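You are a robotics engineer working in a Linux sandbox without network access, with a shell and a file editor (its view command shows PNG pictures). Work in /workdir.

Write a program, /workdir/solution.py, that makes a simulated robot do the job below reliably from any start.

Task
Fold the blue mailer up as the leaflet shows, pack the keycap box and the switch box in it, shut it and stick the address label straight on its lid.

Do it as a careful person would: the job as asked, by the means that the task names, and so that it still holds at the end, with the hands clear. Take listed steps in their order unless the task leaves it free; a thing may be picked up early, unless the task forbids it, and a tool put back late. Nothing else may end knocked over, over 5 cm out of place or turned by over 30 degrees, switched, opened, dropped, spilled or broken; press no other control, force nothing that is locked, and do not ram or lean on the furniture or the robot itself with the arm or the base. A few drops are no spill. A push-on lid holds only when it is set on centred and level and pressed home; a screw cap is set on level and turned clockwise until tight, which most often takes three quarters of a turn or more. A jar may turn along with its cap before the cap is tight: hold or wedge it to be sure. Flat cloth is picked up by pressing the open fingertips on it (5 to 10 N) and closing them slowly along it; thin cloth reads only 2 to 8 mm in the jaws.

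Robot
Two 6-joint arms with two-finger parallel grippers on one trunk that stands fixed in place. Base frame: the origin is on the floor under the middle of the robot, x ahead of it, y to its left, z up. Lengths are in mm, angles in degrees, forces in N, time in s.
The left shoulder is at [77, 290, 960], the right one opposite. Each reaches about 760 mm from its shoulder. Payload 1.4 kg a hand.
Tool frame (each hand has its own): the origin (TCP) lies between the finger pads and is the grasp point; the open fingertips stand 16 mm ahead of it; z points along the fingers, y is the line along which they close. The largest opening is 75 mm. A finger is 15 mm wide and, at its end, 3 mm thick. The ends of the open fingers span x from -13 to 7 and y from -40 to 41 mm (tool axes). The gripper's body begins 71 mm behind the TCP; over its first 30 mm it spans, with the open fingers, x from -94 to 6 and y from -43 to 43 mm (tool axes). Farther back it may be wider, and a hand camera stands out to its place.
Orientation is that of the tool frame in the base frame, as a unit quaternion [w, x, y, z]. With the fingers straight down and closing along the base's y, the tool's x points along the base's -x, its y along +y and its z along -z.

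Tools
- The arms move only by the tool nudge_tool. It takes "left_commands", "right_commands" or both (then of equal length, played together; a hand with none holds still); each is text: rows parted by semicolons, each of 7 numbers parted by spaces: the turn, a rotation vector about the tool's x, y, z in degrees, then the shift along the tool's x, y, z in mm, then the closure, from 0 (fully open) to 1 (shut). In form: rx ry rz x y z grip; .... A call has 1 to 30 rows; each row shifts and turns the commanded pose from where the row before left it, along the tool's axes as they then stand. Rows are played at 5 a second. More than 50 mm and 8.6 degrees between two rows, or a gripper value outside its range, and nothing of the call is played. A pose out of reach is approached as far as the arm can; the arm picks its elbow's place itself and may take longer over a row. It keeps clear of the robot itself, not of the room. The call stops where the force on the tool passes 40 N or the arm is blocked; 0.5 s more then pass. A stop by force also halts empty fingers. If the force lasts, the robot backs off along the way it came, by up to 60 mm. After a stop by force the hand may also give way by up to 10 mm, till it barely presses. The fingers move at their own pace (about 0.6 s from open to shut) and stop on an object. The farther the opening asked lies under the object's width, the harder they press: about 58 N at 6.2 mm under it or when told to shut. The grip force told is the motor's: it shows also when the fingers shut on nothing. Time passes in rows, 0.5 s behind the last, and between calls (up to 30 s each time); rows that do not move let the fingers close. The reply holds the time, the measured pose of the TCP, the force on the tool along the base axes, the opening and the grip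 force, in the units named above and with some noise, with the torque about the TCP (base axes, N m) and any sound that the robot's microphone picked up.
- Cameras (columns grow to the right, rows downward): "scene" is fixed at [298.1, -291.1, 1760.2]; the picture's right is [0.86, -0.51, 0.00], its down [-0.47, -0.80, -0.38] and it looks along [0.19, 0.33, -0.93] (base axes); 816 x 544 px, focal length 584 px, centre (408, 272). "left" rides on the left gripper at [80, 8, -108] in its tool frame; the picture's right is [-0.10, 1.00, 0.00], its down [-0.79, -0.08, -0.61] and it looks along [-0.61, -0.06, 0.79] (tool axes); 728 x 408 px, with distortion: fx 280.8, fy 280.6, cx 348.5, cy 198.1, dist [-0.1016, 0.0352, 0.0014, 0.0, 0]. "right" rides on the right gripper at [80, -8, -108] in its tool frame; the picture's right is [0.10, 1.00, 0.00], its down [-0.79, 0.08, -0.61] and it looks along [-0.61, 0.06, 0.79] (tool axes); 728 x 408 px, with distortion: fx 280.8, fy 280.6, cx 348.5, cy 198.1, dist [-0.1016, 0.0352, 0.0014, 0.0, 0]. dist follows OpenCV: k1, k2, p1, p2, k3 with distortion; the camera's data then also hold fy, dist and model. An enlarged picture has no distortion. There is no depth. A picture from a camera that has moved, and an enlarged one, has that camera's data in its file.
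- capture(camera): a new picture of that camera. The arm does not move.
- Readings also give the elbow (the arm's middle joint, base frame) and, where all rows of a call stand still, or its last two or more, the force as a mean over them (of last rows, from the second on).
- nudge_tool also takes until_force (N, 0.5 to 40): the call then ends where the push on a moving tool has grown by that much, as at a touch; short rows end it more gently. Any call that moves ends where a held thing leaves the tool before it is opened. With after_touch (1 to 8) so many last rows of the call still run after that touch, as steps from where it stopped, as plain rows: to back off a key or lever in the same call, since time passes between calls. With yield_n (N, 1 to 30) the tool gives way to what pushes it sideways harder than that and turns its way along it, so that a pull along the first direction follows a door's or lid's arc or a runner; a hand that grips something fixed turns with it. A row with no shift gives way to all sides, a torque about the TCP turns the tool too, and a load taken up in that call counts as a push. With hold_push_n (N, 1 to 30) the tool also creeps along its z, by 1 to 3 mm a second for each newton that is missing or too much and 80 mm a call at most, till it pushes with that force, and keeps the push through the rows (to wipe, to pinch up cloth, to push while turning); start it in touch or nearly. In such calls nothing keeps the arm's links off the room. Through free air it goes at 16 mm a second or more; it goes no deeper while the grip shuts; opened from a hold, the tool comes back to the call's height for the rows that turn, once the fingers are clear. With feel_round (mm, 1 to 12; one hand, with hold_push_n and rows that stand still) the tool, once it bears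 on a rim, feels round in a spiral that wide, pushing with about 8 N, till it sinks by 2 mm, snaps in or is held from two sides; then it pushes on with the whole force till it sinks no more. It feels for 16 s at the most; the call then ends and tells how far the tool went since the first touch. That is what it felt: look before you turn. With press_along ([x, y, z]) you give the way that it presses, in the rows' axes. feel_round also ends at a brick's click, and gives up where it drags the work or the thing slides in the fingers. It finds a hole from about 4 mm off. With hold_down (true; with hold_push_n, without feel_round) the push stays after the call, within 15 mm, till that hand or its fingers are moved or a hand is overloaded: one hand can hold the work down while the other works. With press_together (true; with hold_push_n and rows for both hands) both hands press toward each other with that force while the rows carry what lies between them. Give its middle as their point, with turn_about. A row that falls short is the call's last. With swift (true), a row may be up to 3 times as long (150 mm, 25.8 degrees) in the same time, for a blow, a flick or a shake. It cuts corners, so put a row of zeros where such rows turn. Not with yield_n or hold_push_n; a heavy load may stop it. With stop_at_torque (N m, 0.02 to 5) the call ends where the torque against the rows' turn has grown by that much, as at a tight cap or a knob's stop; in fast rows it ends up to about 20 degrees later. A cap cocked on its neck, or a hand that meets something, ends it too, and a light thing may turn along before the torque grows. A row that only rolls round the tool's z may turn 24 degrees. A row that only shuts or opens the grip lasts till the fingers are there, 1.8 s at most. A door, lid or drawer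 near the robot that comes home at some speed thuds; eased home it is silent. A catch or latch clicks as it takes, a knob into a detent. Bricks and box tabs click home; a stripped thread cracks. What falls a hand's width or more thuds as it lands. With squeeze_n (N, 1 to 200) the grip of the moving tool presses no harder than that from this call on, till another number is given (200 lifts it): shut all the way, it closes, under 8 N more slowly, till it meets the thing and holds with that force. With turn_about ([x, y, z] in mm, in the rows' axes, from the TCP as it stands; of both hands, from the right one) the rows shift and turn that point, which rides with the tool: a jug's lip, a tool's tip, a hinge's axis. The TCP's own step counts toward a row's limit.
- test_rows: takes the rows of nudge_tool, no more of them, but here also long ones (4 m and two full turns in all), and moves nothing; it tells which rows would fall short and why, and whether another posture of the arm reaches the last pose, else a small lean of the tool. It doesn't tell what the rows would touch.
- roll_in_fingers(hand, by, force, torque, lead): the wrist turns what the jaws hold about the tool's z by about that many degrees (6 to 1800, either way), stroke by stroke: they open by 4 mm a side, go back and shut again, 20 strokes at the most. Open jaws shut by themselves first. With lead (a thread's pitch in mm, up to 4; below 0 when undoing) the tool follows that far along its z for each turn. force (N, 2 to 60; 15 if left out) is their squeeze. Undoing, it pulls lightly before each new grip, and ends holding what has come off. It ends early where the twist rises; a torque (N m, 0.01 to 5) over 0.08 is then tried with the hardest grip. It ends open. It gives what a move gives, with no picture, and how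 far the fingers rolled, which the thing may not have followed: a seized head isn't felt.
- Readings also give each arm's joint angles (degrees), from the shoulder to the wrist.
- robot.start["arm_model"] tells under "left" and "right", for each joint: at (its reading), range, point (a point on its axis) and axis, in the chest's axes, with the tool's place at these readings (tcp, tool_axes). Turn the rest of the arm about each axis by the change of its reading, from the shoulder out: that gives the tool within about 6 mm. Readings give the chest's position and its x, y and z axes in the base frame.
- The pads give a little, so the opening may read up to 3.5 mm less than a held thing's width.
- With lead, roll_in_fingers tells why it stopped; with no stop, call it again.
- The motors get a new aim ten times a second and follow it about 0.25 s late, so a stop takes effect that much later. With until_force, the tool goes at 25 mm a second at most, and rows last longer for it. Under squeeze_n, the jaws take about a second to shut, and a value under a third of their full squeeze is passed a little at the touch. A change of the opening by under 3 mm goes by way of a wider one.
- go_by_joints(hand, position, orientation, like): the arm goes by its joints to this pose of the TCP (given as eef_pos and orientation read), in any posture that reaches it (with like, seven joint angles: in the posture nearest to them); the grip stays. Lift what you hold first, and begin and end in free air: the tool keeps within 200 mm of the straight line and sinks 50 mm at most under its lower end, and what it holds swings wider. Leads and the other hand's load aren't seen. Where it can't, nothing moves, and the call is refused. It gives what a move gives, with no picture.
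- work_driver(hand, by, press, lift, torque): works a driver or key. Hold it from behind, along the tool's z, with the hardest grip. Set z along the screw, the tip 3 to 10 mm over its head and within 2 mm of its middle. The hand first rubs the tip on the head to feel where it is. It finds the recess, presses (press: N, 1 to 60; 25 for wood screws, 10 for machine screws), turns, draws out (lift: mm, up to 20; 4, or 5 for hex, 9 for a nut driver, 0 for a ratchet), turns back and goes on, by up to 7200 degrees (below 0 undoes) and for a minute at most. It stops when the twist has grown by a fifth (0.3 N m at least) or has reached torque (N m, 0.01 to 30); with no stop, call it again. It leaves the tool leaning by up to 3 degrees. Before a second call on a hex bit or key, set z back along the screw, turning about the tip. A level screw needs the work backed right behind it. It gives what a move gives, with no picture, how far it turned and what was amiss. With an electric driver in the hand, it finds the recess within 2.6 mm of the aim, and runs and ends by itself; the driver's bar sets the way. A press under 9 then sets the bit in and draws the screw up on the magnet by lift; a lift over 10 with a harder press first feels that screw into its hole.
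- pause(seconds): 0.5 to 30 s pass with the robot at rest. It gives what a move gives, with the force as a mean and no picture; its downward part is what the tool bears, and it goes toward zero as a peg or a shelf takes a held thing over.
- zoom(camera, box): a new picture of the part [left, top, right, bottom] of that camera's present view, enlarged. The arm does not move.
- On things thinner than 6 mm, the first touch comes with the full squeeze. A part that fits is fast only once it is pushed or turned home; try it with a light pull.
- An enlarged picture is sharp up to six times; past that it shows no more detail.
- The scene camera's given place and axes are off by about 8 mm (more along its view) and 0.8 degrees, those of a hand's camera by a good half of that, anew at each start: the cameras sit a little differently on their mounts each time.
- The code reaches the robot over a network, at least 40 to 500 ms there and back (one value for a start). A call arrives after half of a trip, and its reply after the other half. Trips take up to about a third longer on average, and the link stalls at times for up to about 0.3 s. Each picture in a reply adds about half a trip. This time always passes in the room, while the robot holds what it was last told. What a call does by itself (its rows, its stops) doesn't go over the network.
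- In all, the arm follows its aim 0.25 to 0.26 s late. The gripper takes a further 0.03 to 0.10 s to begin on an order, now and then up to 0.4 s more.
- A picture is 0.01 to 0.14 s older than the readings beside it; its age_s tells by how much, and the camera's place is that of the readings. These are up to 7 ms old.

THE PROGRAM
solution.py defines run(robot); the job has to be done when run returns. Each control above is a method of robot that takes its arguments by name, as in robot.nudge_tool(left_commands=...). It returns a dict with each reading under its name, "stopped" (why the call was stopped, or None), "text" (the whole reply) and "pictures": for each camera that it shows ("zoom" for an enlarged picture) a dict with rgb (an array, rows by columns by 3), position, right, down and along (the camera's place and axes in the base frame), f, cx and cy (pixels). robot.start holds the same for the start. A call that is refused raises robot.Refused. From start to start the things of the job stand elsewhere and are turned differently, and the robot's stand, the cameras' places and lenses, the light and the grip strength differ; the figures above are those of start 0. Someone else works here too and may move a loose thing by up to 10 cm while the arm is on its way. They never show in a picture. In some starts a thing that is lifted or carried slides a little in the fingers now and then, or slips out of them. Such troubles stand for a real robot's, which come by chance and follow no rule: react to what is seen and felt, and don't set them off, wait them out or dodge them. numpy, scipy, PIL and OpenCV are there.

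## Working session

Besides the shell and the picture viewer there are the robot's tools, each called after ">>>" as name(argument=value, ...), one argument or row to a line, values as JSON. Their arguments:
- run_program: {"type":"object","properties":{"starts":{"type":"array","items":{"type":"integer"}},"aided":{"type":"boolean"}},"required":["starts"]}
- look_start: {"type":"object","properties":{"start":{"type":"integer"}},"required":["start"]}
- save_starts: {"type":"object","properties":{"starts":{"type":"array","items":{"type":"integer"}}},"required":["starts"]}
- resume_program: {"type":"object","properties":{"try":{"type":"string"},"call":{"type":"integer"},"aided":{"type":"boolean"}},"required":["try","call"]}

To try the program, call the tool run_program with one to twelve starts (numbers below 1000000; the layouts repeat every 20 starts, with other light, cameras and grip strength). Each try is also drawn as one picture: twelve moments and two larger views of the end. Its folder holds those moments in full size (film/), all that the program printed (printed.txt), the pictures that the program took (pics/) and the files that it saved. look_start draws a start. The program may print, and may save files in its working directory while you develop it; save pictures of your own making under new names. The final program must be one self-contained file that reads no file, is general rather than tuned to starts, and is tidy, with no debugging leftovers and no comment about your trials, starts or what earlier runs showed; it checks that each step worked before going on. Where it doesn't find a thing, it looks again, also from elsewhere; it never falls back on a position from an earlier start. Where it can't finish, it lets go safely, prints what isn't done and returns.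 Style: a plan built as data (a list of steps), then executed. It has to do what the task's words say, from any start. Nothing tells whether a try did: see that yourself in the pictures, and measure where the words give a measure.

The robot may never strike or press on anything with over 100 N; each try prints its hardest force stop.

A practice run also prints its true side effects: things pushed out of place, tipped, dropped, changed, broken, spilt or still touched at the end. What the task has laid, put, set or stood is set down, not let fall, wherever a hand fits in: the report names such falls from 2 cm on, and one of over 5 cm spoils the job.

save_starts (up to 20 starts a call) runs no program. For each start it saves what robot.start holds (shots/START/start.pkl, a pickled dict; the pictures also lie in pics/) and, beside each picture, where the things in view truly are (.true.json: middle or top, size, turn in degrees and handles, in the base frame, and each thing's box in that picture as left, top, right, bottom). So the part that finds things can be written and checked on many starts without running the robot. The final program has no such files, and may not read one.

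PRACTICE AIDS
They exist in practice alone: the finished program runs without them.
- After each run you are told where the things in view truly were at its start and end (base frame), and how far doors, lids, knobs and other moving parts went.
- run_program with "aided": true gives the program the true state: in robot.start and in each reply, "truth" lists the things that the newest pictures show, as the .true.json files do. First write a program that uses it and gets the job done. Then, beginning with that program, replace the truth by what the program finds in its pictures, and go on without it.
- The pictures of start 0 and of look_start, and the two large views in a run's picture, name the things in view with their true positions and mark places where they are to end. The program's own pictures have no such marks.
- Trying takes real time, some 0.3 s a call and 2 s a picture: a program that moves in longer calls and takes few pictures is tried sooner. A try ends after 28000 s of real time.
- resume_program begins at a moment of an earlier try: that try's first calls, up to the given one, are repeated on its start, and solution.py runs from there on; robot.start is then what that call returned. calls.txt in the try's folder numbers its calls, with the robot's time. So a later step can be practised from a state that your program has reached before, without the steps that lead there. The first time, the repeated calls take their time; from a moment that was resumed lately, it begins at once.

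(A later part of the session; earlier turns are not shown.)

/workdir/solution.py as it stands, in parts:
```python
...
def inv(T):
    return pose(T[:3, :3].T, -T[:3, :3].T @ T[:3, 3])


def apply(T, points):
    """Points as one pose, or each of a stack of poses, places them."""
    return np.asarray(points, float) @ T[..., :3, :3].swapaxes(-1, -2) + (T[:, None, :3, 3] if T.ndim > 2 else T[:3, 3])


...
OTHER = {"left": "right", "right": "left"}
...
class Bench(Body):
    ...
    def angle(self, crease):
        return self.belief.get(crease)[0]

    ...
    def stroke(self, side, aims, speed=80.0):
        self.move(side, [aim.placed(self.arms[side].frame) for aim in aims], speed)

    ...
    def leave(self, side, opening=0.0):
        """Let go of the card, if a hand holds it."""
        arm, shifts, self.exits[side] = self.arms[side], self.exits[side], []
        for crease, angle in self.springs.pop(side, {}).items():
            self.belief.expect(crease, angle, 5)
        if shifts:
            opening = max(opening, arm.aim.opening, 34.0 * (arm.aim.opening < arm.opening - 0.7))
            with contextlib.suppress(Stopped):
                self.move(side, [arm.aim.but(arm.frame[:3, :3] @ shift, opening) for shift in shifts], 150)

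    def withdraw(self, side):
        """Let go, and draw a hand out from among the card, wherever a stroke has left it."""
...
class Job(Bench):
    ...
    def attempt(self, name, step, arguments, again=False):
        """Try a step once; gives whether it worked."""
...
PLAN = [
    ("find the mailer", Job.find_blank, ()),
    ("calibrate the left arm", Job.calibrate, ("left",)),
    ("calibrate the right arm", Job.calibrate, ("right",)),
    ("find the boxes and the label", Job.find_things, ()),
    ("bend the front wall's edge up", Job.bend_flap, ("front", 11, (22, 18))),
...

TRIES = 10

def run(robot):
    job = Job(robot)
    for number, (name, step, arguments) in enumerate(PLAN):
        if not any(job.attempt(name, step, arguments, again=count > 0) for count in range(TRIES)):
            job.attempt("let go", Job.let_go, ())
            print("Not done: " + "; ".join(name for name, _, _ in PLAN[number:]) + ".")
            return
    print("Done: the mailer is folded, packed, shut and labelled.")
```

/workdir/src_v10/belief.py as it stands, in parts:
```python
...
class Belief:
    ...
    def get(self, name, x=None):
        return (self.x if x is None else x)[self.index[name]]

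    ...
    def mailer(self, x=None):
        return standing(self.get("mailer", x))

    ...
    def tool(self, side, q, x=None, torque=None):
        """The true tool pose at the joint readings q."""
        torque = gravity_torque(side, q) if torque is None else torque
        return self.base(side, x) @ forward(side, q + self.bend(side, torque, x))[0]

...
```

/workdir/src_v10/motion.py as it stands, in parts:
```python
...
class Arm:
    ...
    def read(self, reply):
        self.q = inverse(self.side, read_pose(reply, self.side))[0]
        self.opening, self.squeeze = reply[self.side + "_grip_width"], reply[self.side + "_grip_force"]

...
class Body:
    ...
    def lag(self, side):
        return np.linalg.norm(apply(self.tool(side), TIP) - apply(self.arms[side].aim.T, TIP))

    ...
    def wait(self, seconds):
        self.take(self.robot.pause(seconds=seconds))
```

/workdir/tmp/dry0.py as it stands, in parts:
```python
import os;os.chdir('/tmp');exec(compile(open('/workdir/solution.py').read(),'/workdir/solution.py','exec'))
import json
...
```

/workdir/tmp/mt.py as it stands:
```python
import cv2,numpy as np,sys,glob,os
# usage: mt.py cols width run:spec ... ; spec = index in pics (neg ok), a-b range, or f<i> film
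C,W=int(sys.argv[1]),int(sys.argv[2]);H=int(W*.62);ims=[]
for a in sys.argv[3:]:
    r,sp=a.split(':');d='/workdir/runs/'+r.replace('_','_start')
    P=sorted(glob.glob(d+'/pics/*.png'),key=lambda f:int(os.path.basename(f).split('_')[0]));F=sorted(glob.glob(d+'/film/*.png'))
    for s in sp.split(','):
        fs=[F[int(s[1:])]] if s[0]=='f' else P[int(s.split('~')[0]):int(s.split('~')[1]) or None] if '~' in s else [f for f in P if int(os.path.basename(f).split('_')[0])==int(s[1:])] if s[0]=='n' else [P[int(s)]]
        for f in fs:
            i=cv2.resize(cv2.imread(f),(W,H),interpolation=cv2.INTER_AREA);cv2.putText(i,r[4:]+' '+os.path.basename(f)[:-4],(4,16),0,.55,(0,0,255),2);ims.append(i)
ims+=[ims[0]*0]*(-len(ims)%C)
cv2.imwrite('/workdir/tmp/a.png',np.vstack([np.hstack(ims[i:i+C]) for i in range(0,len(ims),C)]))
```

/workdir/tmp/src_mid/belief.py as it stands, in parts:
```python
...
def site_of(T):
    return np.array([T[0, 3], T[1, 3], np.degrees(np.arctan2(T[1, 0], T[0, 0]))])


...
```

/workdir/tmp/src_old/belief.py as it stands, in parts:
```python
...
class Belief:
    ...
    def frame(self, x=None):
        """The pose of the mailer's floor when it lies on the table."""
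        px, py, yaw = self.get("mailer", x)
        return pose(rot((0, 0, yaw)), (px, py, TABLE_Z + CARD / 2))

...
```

```bash
cd /workdir && ls runs/136_start119/pics | grep png | tr '\n' ' '; echo; ls runs/136_start106/pics | grep png | tr '\n' ' '; cat src/strokes.py
```

```text
000_left.png 000_right.png 000_scene.png 003_scene.png 004_zoom.png 006_zoom.png 008_scene.png 009_left.png 011_left.png 014_left.png 017_left.png 019_left.png 022_left.png 026_zoom.png 027_scene.png 028_right.png 030_right.png 033_right.png 035_right.png 038_right.png 040_right.png 043_scene.png 045_left.png 049_zoom.png 052_zoom.png 056_left.png 064_left.png 067_left.png 071_zoom.png 073_zoom.png 077_left.png 085_left.png 093_left.png 100_left.png 108_left.png 112_right.png 116_left.png 127_left.png 130_zoom.png 133_right.png 138_zoom.png 142_left.png 150_left.png 158_left.png 165_left.png 171_left.png 177_left.png 179_left.png 182_zoom.png 185_left.png 191_left.png 194_left.png 197_zoom.png 200_left.png 205_zoom.png 207_right.png 216_zoom.png 218_right.png 227_left.png 230_right.png 236_zoom.png 239_left.png 244_left.png 251_right.png 253_zoom.png 255_left.png 261_zoom.png 264_right.png 269_right.png 276_left.png 278_zoom.png 280_left.png 286_zoom.png 287_zoom.png 288_scene.png 290_left.png 297_right.png 304_left.png 306_zoom.png 308_left.png 314_zoom.png 318_right.png 368_zoom.png 369_zoom.png 373_zoom.png 374_zoom.png 375_scene.png 377_right.png 384_zoom.png 441_zoom.png 442_zoom.png 443_scene.png 445_right.png 453_zoom.png 454_zoom.png 455_scene.png 457_right.png 467_zoom.png 468_zoom.png 469_scene.png 471_right.png 481_zoom.png 482_zoom.png 483_scene.png 485_right.png 493_zoom.png 494_zoom.png 495_scene.png 497_right.png 507_zoom.png 508_zoom.png 509_scene.png 511_right.png 521_zoom.png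 522_zoom.png 523_scene.png 525_right.png 
000_left.png 000_right.png 000_scene.png 003_scene.png 004_zoom.png 006_zoom.png 007_scene.png 008_left.png 010_left.png 013_left.png 015_left.png 018_left.png 020_left.png 024_zoom.png 025_scene.png 026_right.png 028_right.png 030_right.png 033_right.png 036_right.png 038_right.png 041_scene.png 043_left.png 047_zoom.png 051_left.png 059_left.png 067_left.png 075_left.png 083_left.png 094_left.png 096_left.png 100_zoom.png 107_right.png 111_left.png 122_left.png 125_zoom.png 128_right.png 136_zoom.png 139_left.png 147_left.png 154_left.png 161_left.png 167_left.png 173_left.png 179_left.png 181_left.png 184_zoom.png 187_left.png 193_left.png 196_left.png 203_right.png 212_zoom.png 214_right.png 224_left.png 227_zoom.png 229_right.png 238_left.png 243_left.png 250_right.png 252_zoom.png 254_right.png 260_zoom.png 261_zoom.png 262_scene.png 264_right.png 272_left.png 279_right.png 281_zoom.png 283_right.png 288_zoom.png 289_zoom.png 290_scene.png 292_right.png 299_zoom.png 302_left.png 309_right.png 311_zoom.png 313_right.png 315_zoom.png 317_left.png 322_zoom.png 325_right.png 330_right.png 337_left.png 339_zoom.png 341_left.png 343_zoom.png 347_zoom.png 348_zoom.png 349_scene.png 351_left.png 359_right.png 365_left.png 368_zoom.png 372_zoom.png 373_zoom.png 375_left.png 378_right.png 381_left.png 383_left.png 385_zoom.png 389_zoom.png 390_zoom.png 392_left.png 395_right.png 398_left.png 402_zoom.png 403_zoom.png 404_scene.png 406_left.png 414_right.png 420_left.png 423_zoom.png 427_zoom.png 428_zoom.png 430_left.png 433_right.png 436_left.png 438_left.png 440_zoom.png 443_zoom.png 444_zoom.png 447_left.png 450_right.png 453_left.png 457_zoom.png 458_zoom.png 459_scene.png 461_left.png 468_right.png 474_left.png 476_zoom.png 481_zoom.png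 482_zoom.png 484_left.png 487_right.png 490_left.png 492_left.png 494_zoom.png 497_zoom.png 498_zoom.png 500_left.png 503_right.png 508_zoom.png 509_zoom.png 510_scene.png 512_left.png 520_right.png 526_left.png 528_left.png 534_zoom.png 535_zoom.png 536_scene.png 538_left.png 544_right.png 550_left.png 552_zoom.png 556_zoom.png 557_zoom.png 559_left.png 563_right.png 566_left.png 568_zoom.png 571_zoom.png 572_zoom.png 574_left.png 577_right.png 581_zoom.png 582_zoom.png 583_scene.png 585_left.png 592_right.png 598_left.png 600_zoom.png 604_zoom.png 605_zoom.png 607_left.png 611_right.png 614_left.png 616_left.png 618_zoom.png 621_zoom.png 622_zoom.png 624_left.png 627_right.png 631_zoom.png 632_zoom.png 633_scene.png 635_left.png 640_right.png 646_left.png 648_zoom.png 652_zoom.png 653_zoom.png 655_left.png 658_right.png 661_left.png 664_zoom.png 667_zoom.png 668_zoom.png 670_left.png 673_right.png 677_zoom.png 678_zoom.png 679_scene.png 681_left.png 686_right.png 692_left.png 694_zoom.png 698_zoom.png 699_zoom.png 701_left.png 704_right.png 707_left.png 710_zoom.png 713_zoom.png 714_zoom.png 716_left.png 719_right.png 723_zoom.png 724_zoom.png 725_scene.png 727_left.png 732_right.png 738_left.png 740_zoom.png 744_zoom.png 745_zoom.png 747_left.png 750_right.png 753_left.png 755_left.png 757_zoom.png 761_zoom.png 762_zoom.png 764_left.png 767_right.png 770_left.png 

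# ---------------------------------------------------------------- strokes, in the frame of the thing worked on
# They are written for the right hand and the mailer's right half; hand() mirrors them for the left ones.

LABEL_PLACE = (20.0, 4.5)
LID_TOP = 58.0
LID_LEANS = (57, -48)
TUCK_LEANS = (57, -48, 30, -20)
PIN_STANCES = ((110, 0, 40), (90, 15, 40), (130, 10, 35))


def mirrored(side, v):
    return np.multiply(v, (-SIGN[side], 1, 1))


def hand(side, point, stance, opening=0.0, finger=0, force=(0, 0, 0)):
    """The aim that puts a fingertip (+1, -1, or 0 for the middle between them) on a point.

    stance: where the camera points (0 to the front, 90 outward), the tilt toward finger +1, the lean toward the camera.
    """
    azimuth, tilt, lean = stance
    camera, across, up = np.array([[sin(azimuth), -cos(azimuth), 0], [cos(azimuth), sin(azimuth), 0], [0, 0, 1]])
    tilted, closing = up * cos(tilt) + across * sin(tilt), across * cos(tilt) - up * sin(tilt)
    x, z = mirrored(side, [camera * cos(lean) - tilted * sin(lean), -tilted * cos(lean) - camera * sin(lean)])
    R = np.c_[x, np.cross(z, x), z]
    return Aim(pose(R, mirrored(side, point - closing * finger * opening / 2) - R @ TIP), opening, mirrored(side, force))


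def from_side(side, point, tilt, lean, opening=0.0, finger=0):
    """An aim with the hand leaning out to its side. Its camera is below the fingers or, with a lean below 0, above them."""
    s = np.sign(lean)
    return hand(side, point, (90 * s, tilt * s, lean), opening, finger * s)


def on(panel, u, v, angles, off=0.0):
    """Where a point of the flat blank comes to lie; off is its distance from the panel's middle, toward the outer face."""
    return apply(panel_poses(angles)[panel], (u, v, -off))


class Hold:
    """A way to hold the mailer: the hand comes to an aim from an offset, and presses with a force or else grips.

    bends: the angles that the grip gives to creases.
    """

    def __init__(self, side, aim, outside, force=0.0, brace=0.0, bends=()):
        self.side, self.aim, self.outside, self.force, self.bends = side, aim, mirrored(side, outside), force, dict(bends)
        self.way = [aim.but(self.outside), aim.but(force=(0, -brace, -force))]


def blank_hold(side, y):
    return Hold(side, hand(side, (10, y, 1.5), (90, 0, 0), 70), (0, 0, 62), 6)


def braced_hold(side, stance):
    return Hold(side, hand(side, (60, 22, 2.5), stance), (0, 0, 50), 13, 3)


def flap_hold(side, stance):
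    return Hold(side, hand(side, (122, -6, 2.5), stance), (0, 0, 50), 12)


def wall_hold(side):
    return Hold(side, wall_grip(side, 86, 40), (25, -8, 50), bends={"front": 86})


def lid_hold(side, lean, angles):
    return Hold(side, lid_grip(side, lean, angles["back"], angles["lid"], 40), (75, 5, 30))


def tuck_hold(side, angles):
    upright = 90 - angles["back"] - angles["lid"]
    tilt = np.clip(upright - angles["tuck"], -35, 0)
    return Hold(side, hand(side, on("tuck", -25, 213, angles), (90, tilt, 3), 60), 62 * np.array([0, sin(tilt + 8), cos(tilt + 8)]),
                bends={"tuck": upright - tilt})


def tuck_end_hold(side, lean, angles):
    slope = angles["lid"] + angles["tuck"]
    return Hold(side, tuck_grip(side, lean, angles["lid"], angles["tuck"], 36), (50, -20 * sin(slope), 20 * cos(slope)))


def top_hold(side, x=0.0, y=2.0, opening=70.0, force=8.0):
    return Hold(side, hand(side, mirrored(side, (x, y, LID_TOP - 1)), (0, 0, 10), opening), (0, 0, 28), force)


def nip(side, flap, x, tilt, opening=0.0):
    """One fingertip presses on the card behind a flap's crease, the other is beyond its edge; the hand tilts about the first."""
    inward = {"front": 1, "tuck": -1}[flap]
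    point = (x, PANELS[flap][1][1] + 16 * inward, 1.5)
    return hand(side, point, (90, inward * tilt, 0), opening or 62, inward).but(opening=opening, force=-14 * Z)


def nip_landing(side, flap, x, slant=-5.0):
    """The slant brings the outer fingertip down on the table first, so that it meets the whole of the flap's edge."""
    down = nip(side, flap, x, slant, JAWS)
    return [down.but(z * Z) for z in (55, 9, 4)] + [down, down]


def nip_levering(side, flap, x, slant, tilt):
    return [nip(side, flap, x, t) for t in [*np.arange(slant, tilt, 2.0)] + [tilt] * 4]


def front_push(side, lean, now):
    """One finger comes down before the front wall's raised edge and pushes it up and over."""
    def at_edge(angle, force=(0, 0, 0), gap=0.0, up=0.0):
        height = 56.6 * sin(angle) - min(56.6 * sin(now), 14)
        return hand(side, (-22, -50.5 - 56.6 * cos(angle) - gap, height + 5 * sin(lean) + up), (90, -9, lean), JAWS, -1, force)

    way = [at_edge(now, gap=10, up=45), at_edge(now, gap=10)] + [at_edge(now, (0, 3.5, 0))] * 2
    way += [at_edge(angle, (0, 4, 0.5)) for angle in np.linspace(now, max(now, 60), 4)]
    return way + [hand(side, on("front", -22, -94 - 5 * sin(lean), {"front": angle}, 1.5), (90, tilt, lean), opening, -1, (0, *force))
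                  for angle, tilt, opening, force in ((80, -9, 50, (3.6, 1)), (95, -9, 36, (3.7, 0)), (115, -15, 24, (3.5, -1.3)),
                                                      (135, -21, 24, (3.2, -2.5)), (155, -24, 24, (3.5, -4)))]


def lid_arc(side, lean):
    """The jaws hold the tuck flap's foot and lead it round the back wall's crease, pulling the lid straight."""
    way = []
    for angle, tilt, pull in ((0, 18, 0), (10, 18, 0), (25, 18, 0), (45, 18, 0), (60, 18, 0.5), (75, 18, 0.5), (92, 18, 0.5),
                              (105, 18, 1), (120, 28, 1), (130, 33, 1.2), (140, 37, 1.5), (150, 40, 1.5)):
        outward, onward = np.array([[0, cos(angle), sin(angle)], [0, -sin(angle), cos(angle)]])
        point = (-25, 50.5 - 8 * sin(tilt), 8 * cos(tilt)) + 154.2 * outward
        way.append(hand(side, point, (90, -tilt, lean), force=(pull * outward + onward) * (angle > 0)))
    return way


def wall_grip(side, front, opening=0.0):
    return hand(side, on("front", 42, -80.5, {"front": front}), (90, front - 90, 30), opening)


def lid_grip(side, lean, back, lid=0.0, opening=0.0):
    return from_side(side, on("lid", 56, 160, {"back": back, "lid": lid}), 90 - back - lid, lean, opening)


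def tuck_grip(side, lean, lid, tuck, opening=0.0):
    return from_side(side, on("tuck", 48, 229, {"back": 90, "lid": lid, "tuck": tuck}), -lid - tuck, lean, opening)


def side_grip(side, height, opening=0.0, force=0.0):
    return hand(side, (76.5, 16, height), (0, 0, 47), opening, 0, (0, 0, -force))


def side_lifted(side, angle=10.0):
    """The pose of the mailer that lifts the flap on one side."""
    return pose(p=(0, 0, 3)) @ hinge((80.25 * SIGN[side], 0, 0), (0, SIGN[side], 0), angle)


def ear_sweep(side, wall, angle, now):
    """A fingertip's way round an ear's crease, from outside. It begins farther out if the ear is now bent back."""
    ear, way = f"right {wall} ear", []
    for turn in (-25, 0, 25, 50, 75, 100, 125, 158):
        share = max(turn, 0) / 158
        if wall == "back":
            v, angles, stance = 65, {wall: np.interp(turn, (0, 25, 125, 158), (angle, 82, 78, 66))}, (0, 48 + 10 * share, 30 + 5 * share)
        else:
            v, angles, stance = -65, {wall: angle}, (0, 48 + 4 * share, 20 - 8 * share)
        point, inward = (on(ear, 109, v, {**angles, ear: turn}, off) for off in (4, 3))
        way.append(hand(side, point, stance, force=1.2 * (turn > 0) * (inward - point)))
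    bent = on(ear, 130, v, {wall: angle, ear: min(now + 12, 0)}) - on(ear, 130, v, {wall: angle})
    return [way[0].but(mirrored(side, bent + shift)) for shift in ((35, 0, 30), (0, 0, 0))] + way[1:]


def under_flap(side):
    return [hand(side, apply(side_lifted("right"), (x, -5, z)), (0, 52, 20)) for x, z in ((222, -8), (215, -27), (178, -24), (178, -10))]


def flap_roll(side, bent=False):
    """One fingertip leads the flap up, over the ears and down inside, while the other comes to back the outer wall.

    A flap that has been rolled before stands half up and is bent over already.
    """
    states = ((53, 95, 37, 54), (53, 100, 36, 50), (72, 100, 30, 47)) if bent else (
        (40, 0, 52, 0), (60, 0, 48, 0), (78, 0, 42, 0), (90, 0, 40, 10), (90, 25, 36, 30), (90, 50, 32, 42), (90, 75, 28, None))
    way = []
    for outer, over, tilt, span in states + ((90, 100, 24, None), (90, 125, 18, None), (90, 150, 10, None), (90, 170, 3, None)):
        top = min(0.7 * over, 90)
        point = on("right inner", 179, -8, {"right outer": outer, "right top": top, "right inner": over - top}, 2.5)
        span = (82.5 - point[0]) / cos(tilt) if span is None else span
        way.append(hand(side, point, (0, tilt, 15 + outer / 4), span, -1))
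    return way + [side_grip(side, 21, 22).but(mirrored(side, (-4, 0, -3)))]


def wing_sweep(side, lean, lid):
    way = [from_side(side, on("lid", u, 155, {"back": 90, "lid": lid}, -ahead), -lid, lean + 5, 48, -1)
           for u, ahead in ((102, -14), (102, 4), (97, 24), (84, 34), (67, 33), (52, 26), (45, 18))]
    return [way[0].but(mirrored(side, (35, 0, 10)))] + way


def wing_grip(side, lean, lid):
    return from_side(side, on("lid", 44, 155, {"back": 90, "lid": lid}, 2), -lid, lean + 5, 9, 1)


def wing_exit(side, lean, lid):
    return [wing_grip(side, lean, lid).but(mirrored(side, shift), opening)
            for shift, opening in (((0, -9, 0), 34), ((20, -20, 0), 66), ((60, -20, 15), 66))]


def tuck_sweep(side, lid, now=0.0):
    way = [hand(side, on("tuck", 15, 241.7, {"back": 90, "lid": lid, "tuck": tuck}, 2.5), (90, 10 - lid + tuck / 5, 25), 56, -1,
                -2.0 * (tuck > now) * np.array([0, cos(lid + tuck), sin(lid + tuck)]))
           for tuck in [now - 22] + [angle for angle in (15, 45, 75, 100) if angle > now]]
    return [way[0].but(40 * Z)] + way + [over_tuck(side, lid, 120, 2)]


def on_lid(side, lid, tilt, opening, force=0.0):
    return hand(side, on("lid", 15, 167.7, {"back": 90, "lid": lid}, 1.5), (90, tilt, 25), opening, 1, (0, 0, -force))


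def over_tuck(side, lid, tuck, force):
    """One fingertip on the lid and the other on the tuck flap, which they keep bent."""
    angles = {"tuck": tuck}
    span = np.linalg.norm(on("tuck", 0, 241.7, angles, 1.5) - on("lid", 0, 167.7, angles, 1.5))
    return on_lid(side, lid, 90 - lid - tuck / 2, span, force)


def lid_closing(side, now):
    return ([over_tuck(side, lid, 120, 3.5) for lid in (3, 25, 38, 50, 60, 70) if lid > now + 5]
            + [on_lid(side, *state) for state in ((71, -20, 48, 3.5), (74, 0, 58, 3), (90, 10, 70, 3), (92, 10, 70, 6))])


def front_squaring(side):
    """One fingertip stays on the shut lid while the other pushes the front wall upright."""
    return [on_lid(side, 92, -20, opening, 6) for opening in (70, 40, 40)]


def squaring_hold(side):
    return Hold(side, front_squaring(side)[0], (0, -8, 50), 6)


def box_press(side, stance, y):
    return Hold(side, hand(side, (0, y, 14.5), stance, 16), (0, 0, 35), 6)


def box_grip(side, lean, opening=0.0):
    return hand(side, (0, lean - 37, 6), (0, 0, lean), opening)


def box_picking(side, lean):
    return [box_grip(side, lean, 70).but(z * Z) for z in (45, 0)]


def box_lowering(side, lean, size, half):
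    """The box goes down along the upright lid, is levelled on the floor, and is set against the back wall, clear of the tuck flap."""
    x, y = mirrored(half, 48 - np.divide(size, 2))[:2]
    place = box_grip(side, lean).but((x, y + 1, 2))
    states = (-15, 80, 0), (4, 68, 0), (0, 52, 0), (0, 4, 0), (0, 0, 4), (0, 0, 4), (0, 8, 0), (10, 8, 0), (10, 8, 0), (9, 3, 0), (9, 0, 4)
    return [place.but((0, back, up), force=-force * Z) for back, up, force in states]


def label_grip(side, stance, y, z, opening=0.0):
    """The lower fingertip at a point under the label's middle line."""
    return hand(side, (0, y, z), stance, opening, -1)


def label_scoop(side, stance):
    return [label_grip(side, stance, *state) for state in ((-50, 35, 40), (-52, -13, 40), (-24, -16, 40), (-24, 0, 26))]


def label_laying(side, tilt, lean):
    """The hanging label's far end touches the lid first; then the jaws swing down about it.

    The tilt and lean with which they took it decide how deep it sits between them.
    """
    way = [label_grip(side, (90, -50, lean), LABEL[1] / 2 - 70 * cos(slope), LID_TOP + 1 + 70 * sin(slope))
           for slope in np.linspace(45, 13, 4)]
    deeper = (tilt + 52) / 4 + lean / 5
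    return [aim.but((*LABEL_PLACE, 0) + deeper * Y) for aim in [way[0].but(25 * Z)] + way]


def label_hold(side, stance):
    return Hold(side, hand(side, (5, 11, LID_TOP - 0.5), stance, 18).but((*LABEL_PLACE, 0)), (10, 0, 30), 5)
```

```bash
cd /workdir && python3 tmp/mt.py 4 480 136_119:n278,n287,n290,n304,n306,n308,n314,n318,n369,n374,n377,n384,n442,n445,n454,n457,n468,n471,n522,n525; cp tmp/a.png tmp/a119.png; python3 tmp/mt.py 4 480 136_106:n184,n187,n193,n196,n203,n212,n214,n224,n227,n229,n238,n243,n250,n252,n254,n261,n264,n272,n281,n289; cp tmp/a.png tmp/a106.png; sed -n 316,372p runs/136_start119/calls.txt | cut -c1-200 | head -20
```

```text
316 735.8 s nudge_tool
317 738.1 s nudge_tool
318 739.2 s nudge_tool
319 741.7 s nudge_tool
320 744.1 s nudge_tool
321 744.6 s zoom
322 745.5 s zoom
323 752.5 s nudge_tool
324 753.7 s nudge_tool
325 754.3 s zoom
326 755.1 s zoom
327 762.2 s capture
328 766.0 s nudge_tool
329 766.4 s capture
330 769.0 s nudge_tool
331 770.1 s nudge_tool
332 771.3 s nudge_tool
333 772.5 s nudge_tool
334 775.0 s nudge_tool
335 778.4 s nudge_tool
```

View /workdir/tmp/a119.png

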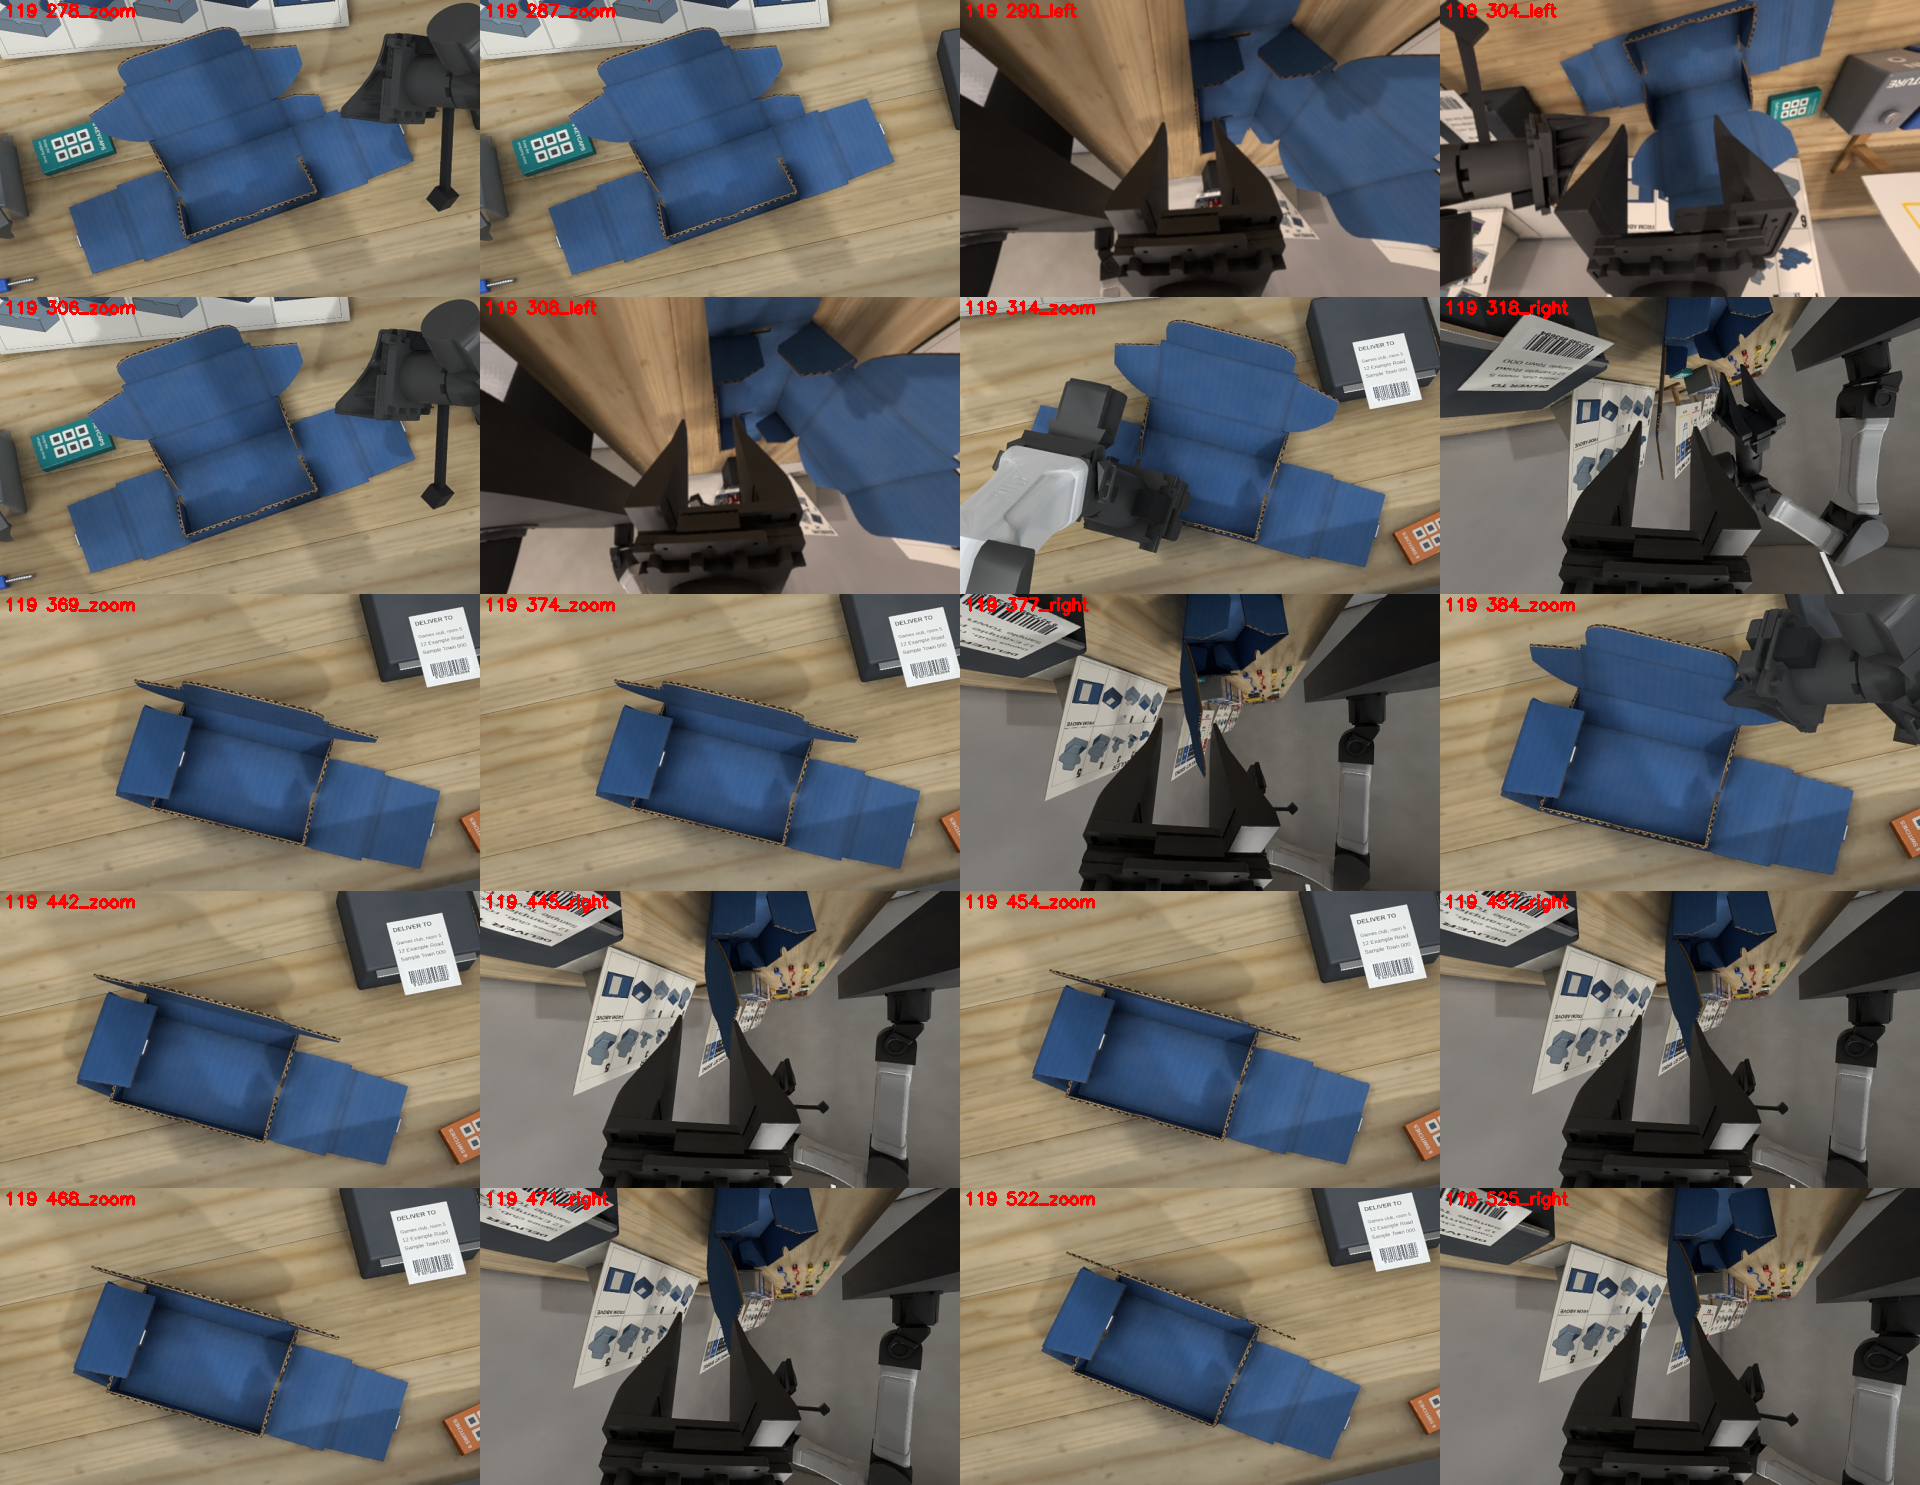

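View /workdir/tmp/a106.png

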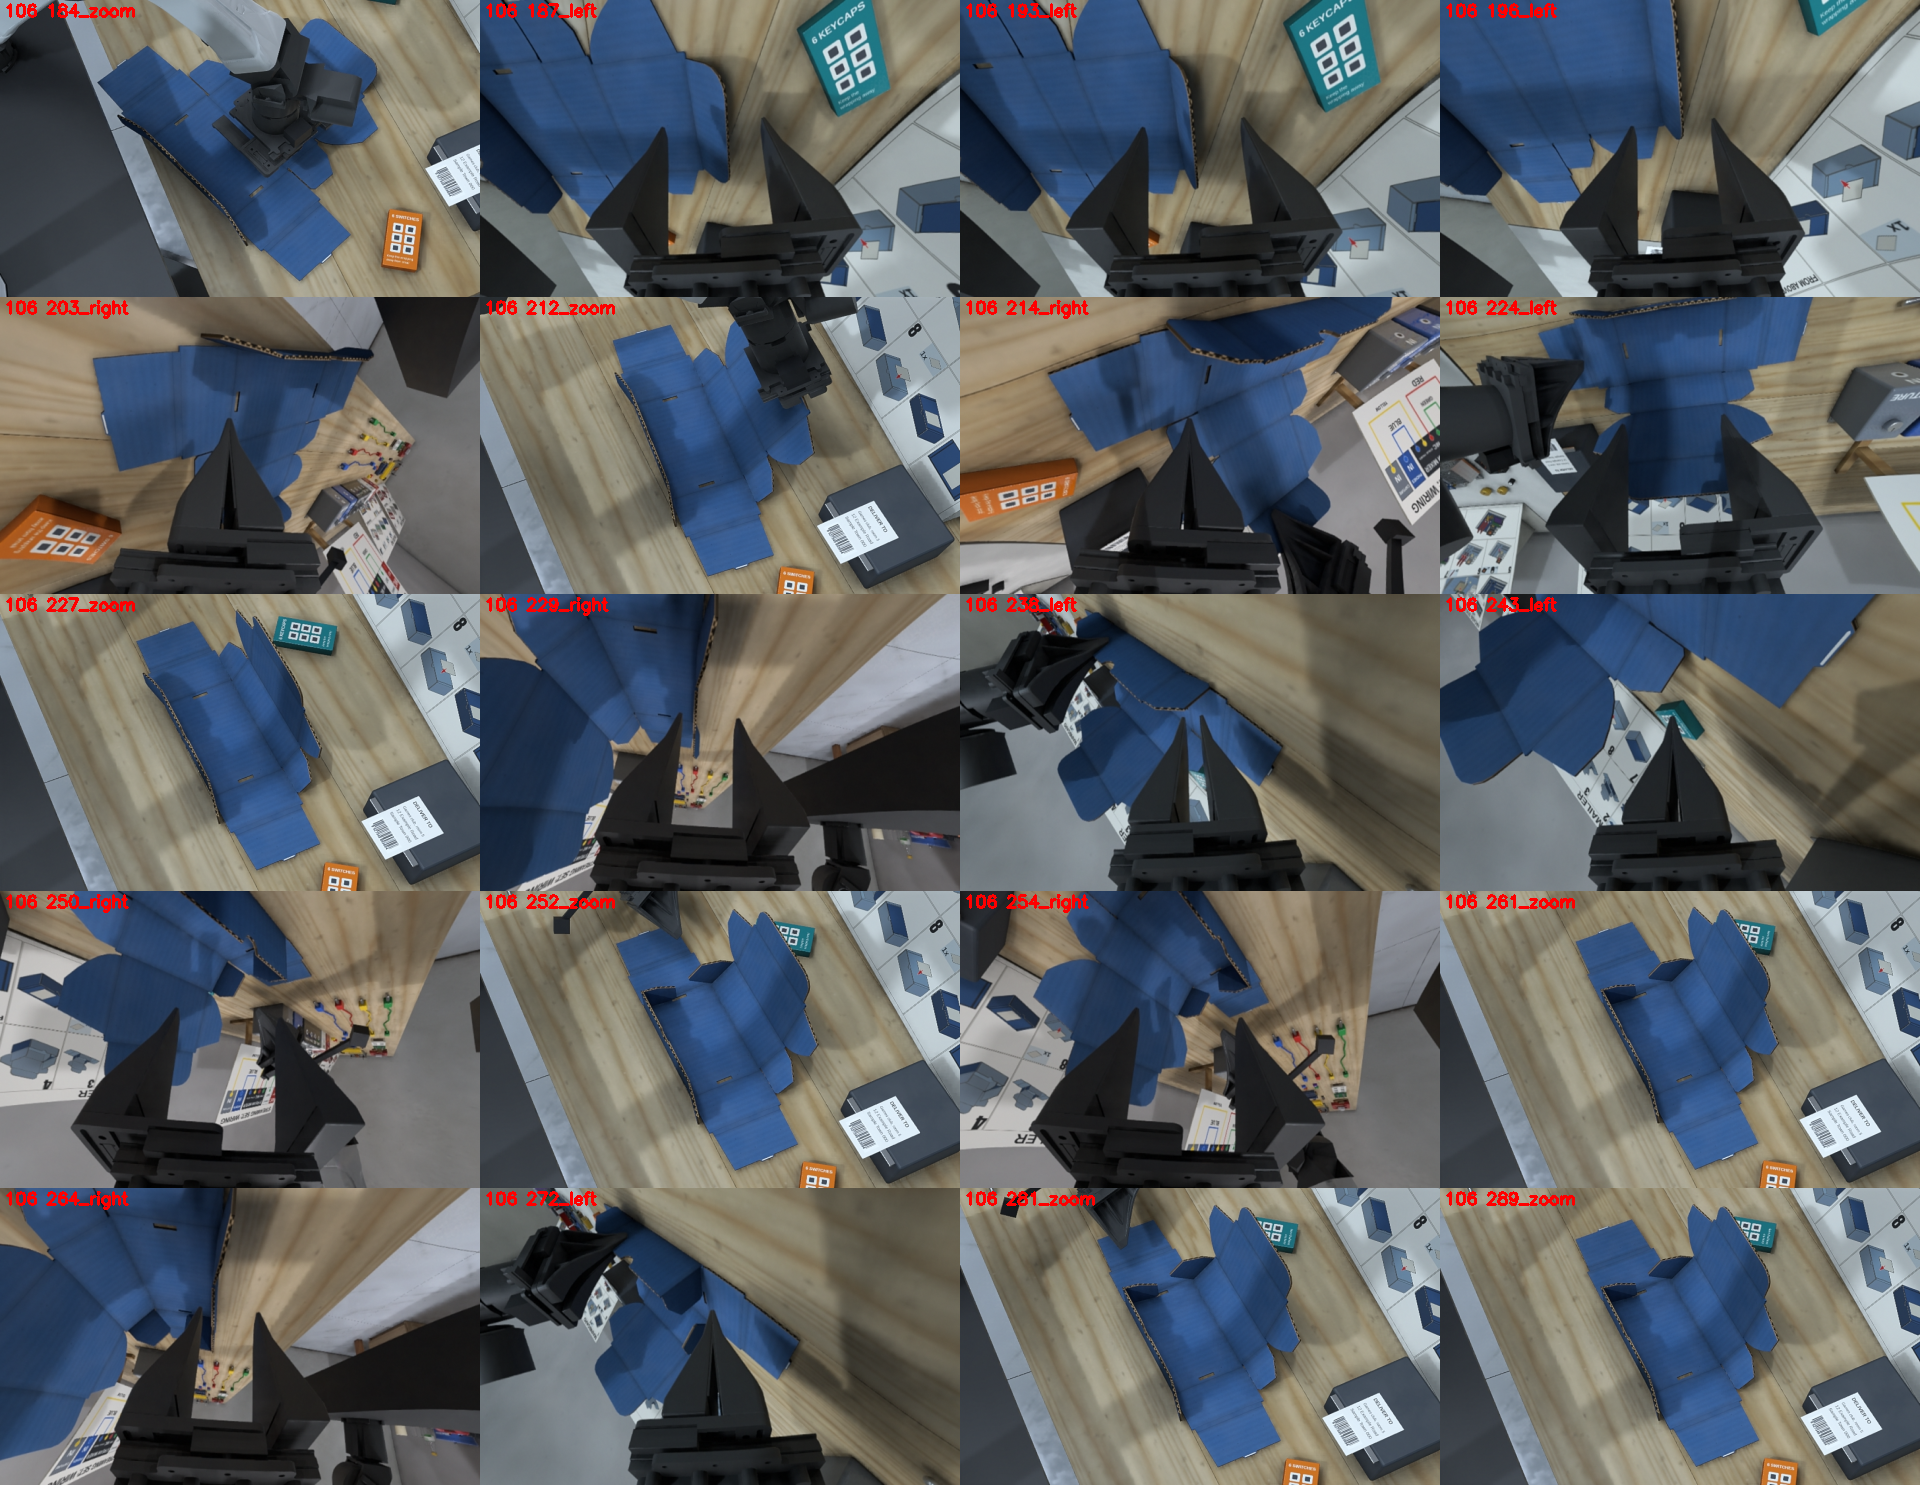

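```bash
cd /workdir && cp solution.py sol_v10.py && python3 - <<'E'
s=open('sol_v10.py').read()
a='''        with contextlib.suppress(Stopped):
            self.stroke(side, arc[first:last + 1], 100)
        self.wait(seconds)
'''
b='''        print("dev", side, stance, lean, site_of(inv(self.belief.mailer()) @ self.arms[side].frame).round(1), (self.arms[side].frame[2, 3] - self.belief.mailer()[2, 3]).round(1), self.belief.get("mailer").round(1), self.belief.fit.good,
              [round(self.angle(c)) for c in ("back", "lid", "tuck")], self.arms[side].q.round())
        if first:
            self.arms[side].frame = self.belief.mailer()
        try:
            self.stroke(side, arc[first:last + 1], 100)
        except Stopped as e:
            print("stopped", e)
        self.wait(seconds)
        arm = self.arms[side]
        print("lag", round(self.lag(side), 1), apply(inv(self.belief.mailer()), self.belief.tool(side, arm.q)[:3, 3]).round(1), arc[last].T[:3, 3].round(1), arm.q.round())
        if first:
            self.robot.capture(camera=OTHER[side])
'''
assert a in s
s=s.replace(a,b)
a='''    for number, (name, step, arguments) in enumerate(PLAN):
'''
b=a+'''        if number == 8:
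            job.attempt(name, step, arguments)
            print({c: round(job.angle(c)) for c in ("back", "lid", "tuck")})
            raise RuntimeError("end of the partial test")
'''
s=s.replace(a,b).replace("TRIES = 10","TRIES = 3")
open('solution.py','w').write(s)
E
grep -n "def lag" -A8 src/motion.py; grep -n "def tool" -A8 src/belief.py; python3 -c "import solution"
```

```text
97:    def lag(self, side):
98-        return np.linalg.norm(apply(self.tool(side), TIP) - apply(self.arms[side].aim.T, TIP))
99-
100-    def take(self, reply):
101-        for arm in self.arms.values():
102-            arm.read(reply)
103-        self.clicks += "click" in reply["text"]
104-
105-    def reset(self, side, T):
76:    def tool(self, side, q, x=None, torque=None):
77-        """The true tool pose at the joint readings q."""
78-        torque = gravity_torque(side, q) if torque is None else torque
79-        return self.base(side, x) @ forward(side, q + self.bend(side, torque, x))[0]
80-
81-    def joints(self, side, T):
82-        """The joint readings at which the tool truly is at T."""
83-        q = inverse(side, inv(self.base(side)) @ T)[0]
84-        return q - self.bend(side, gravity_torque(side, q))
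```

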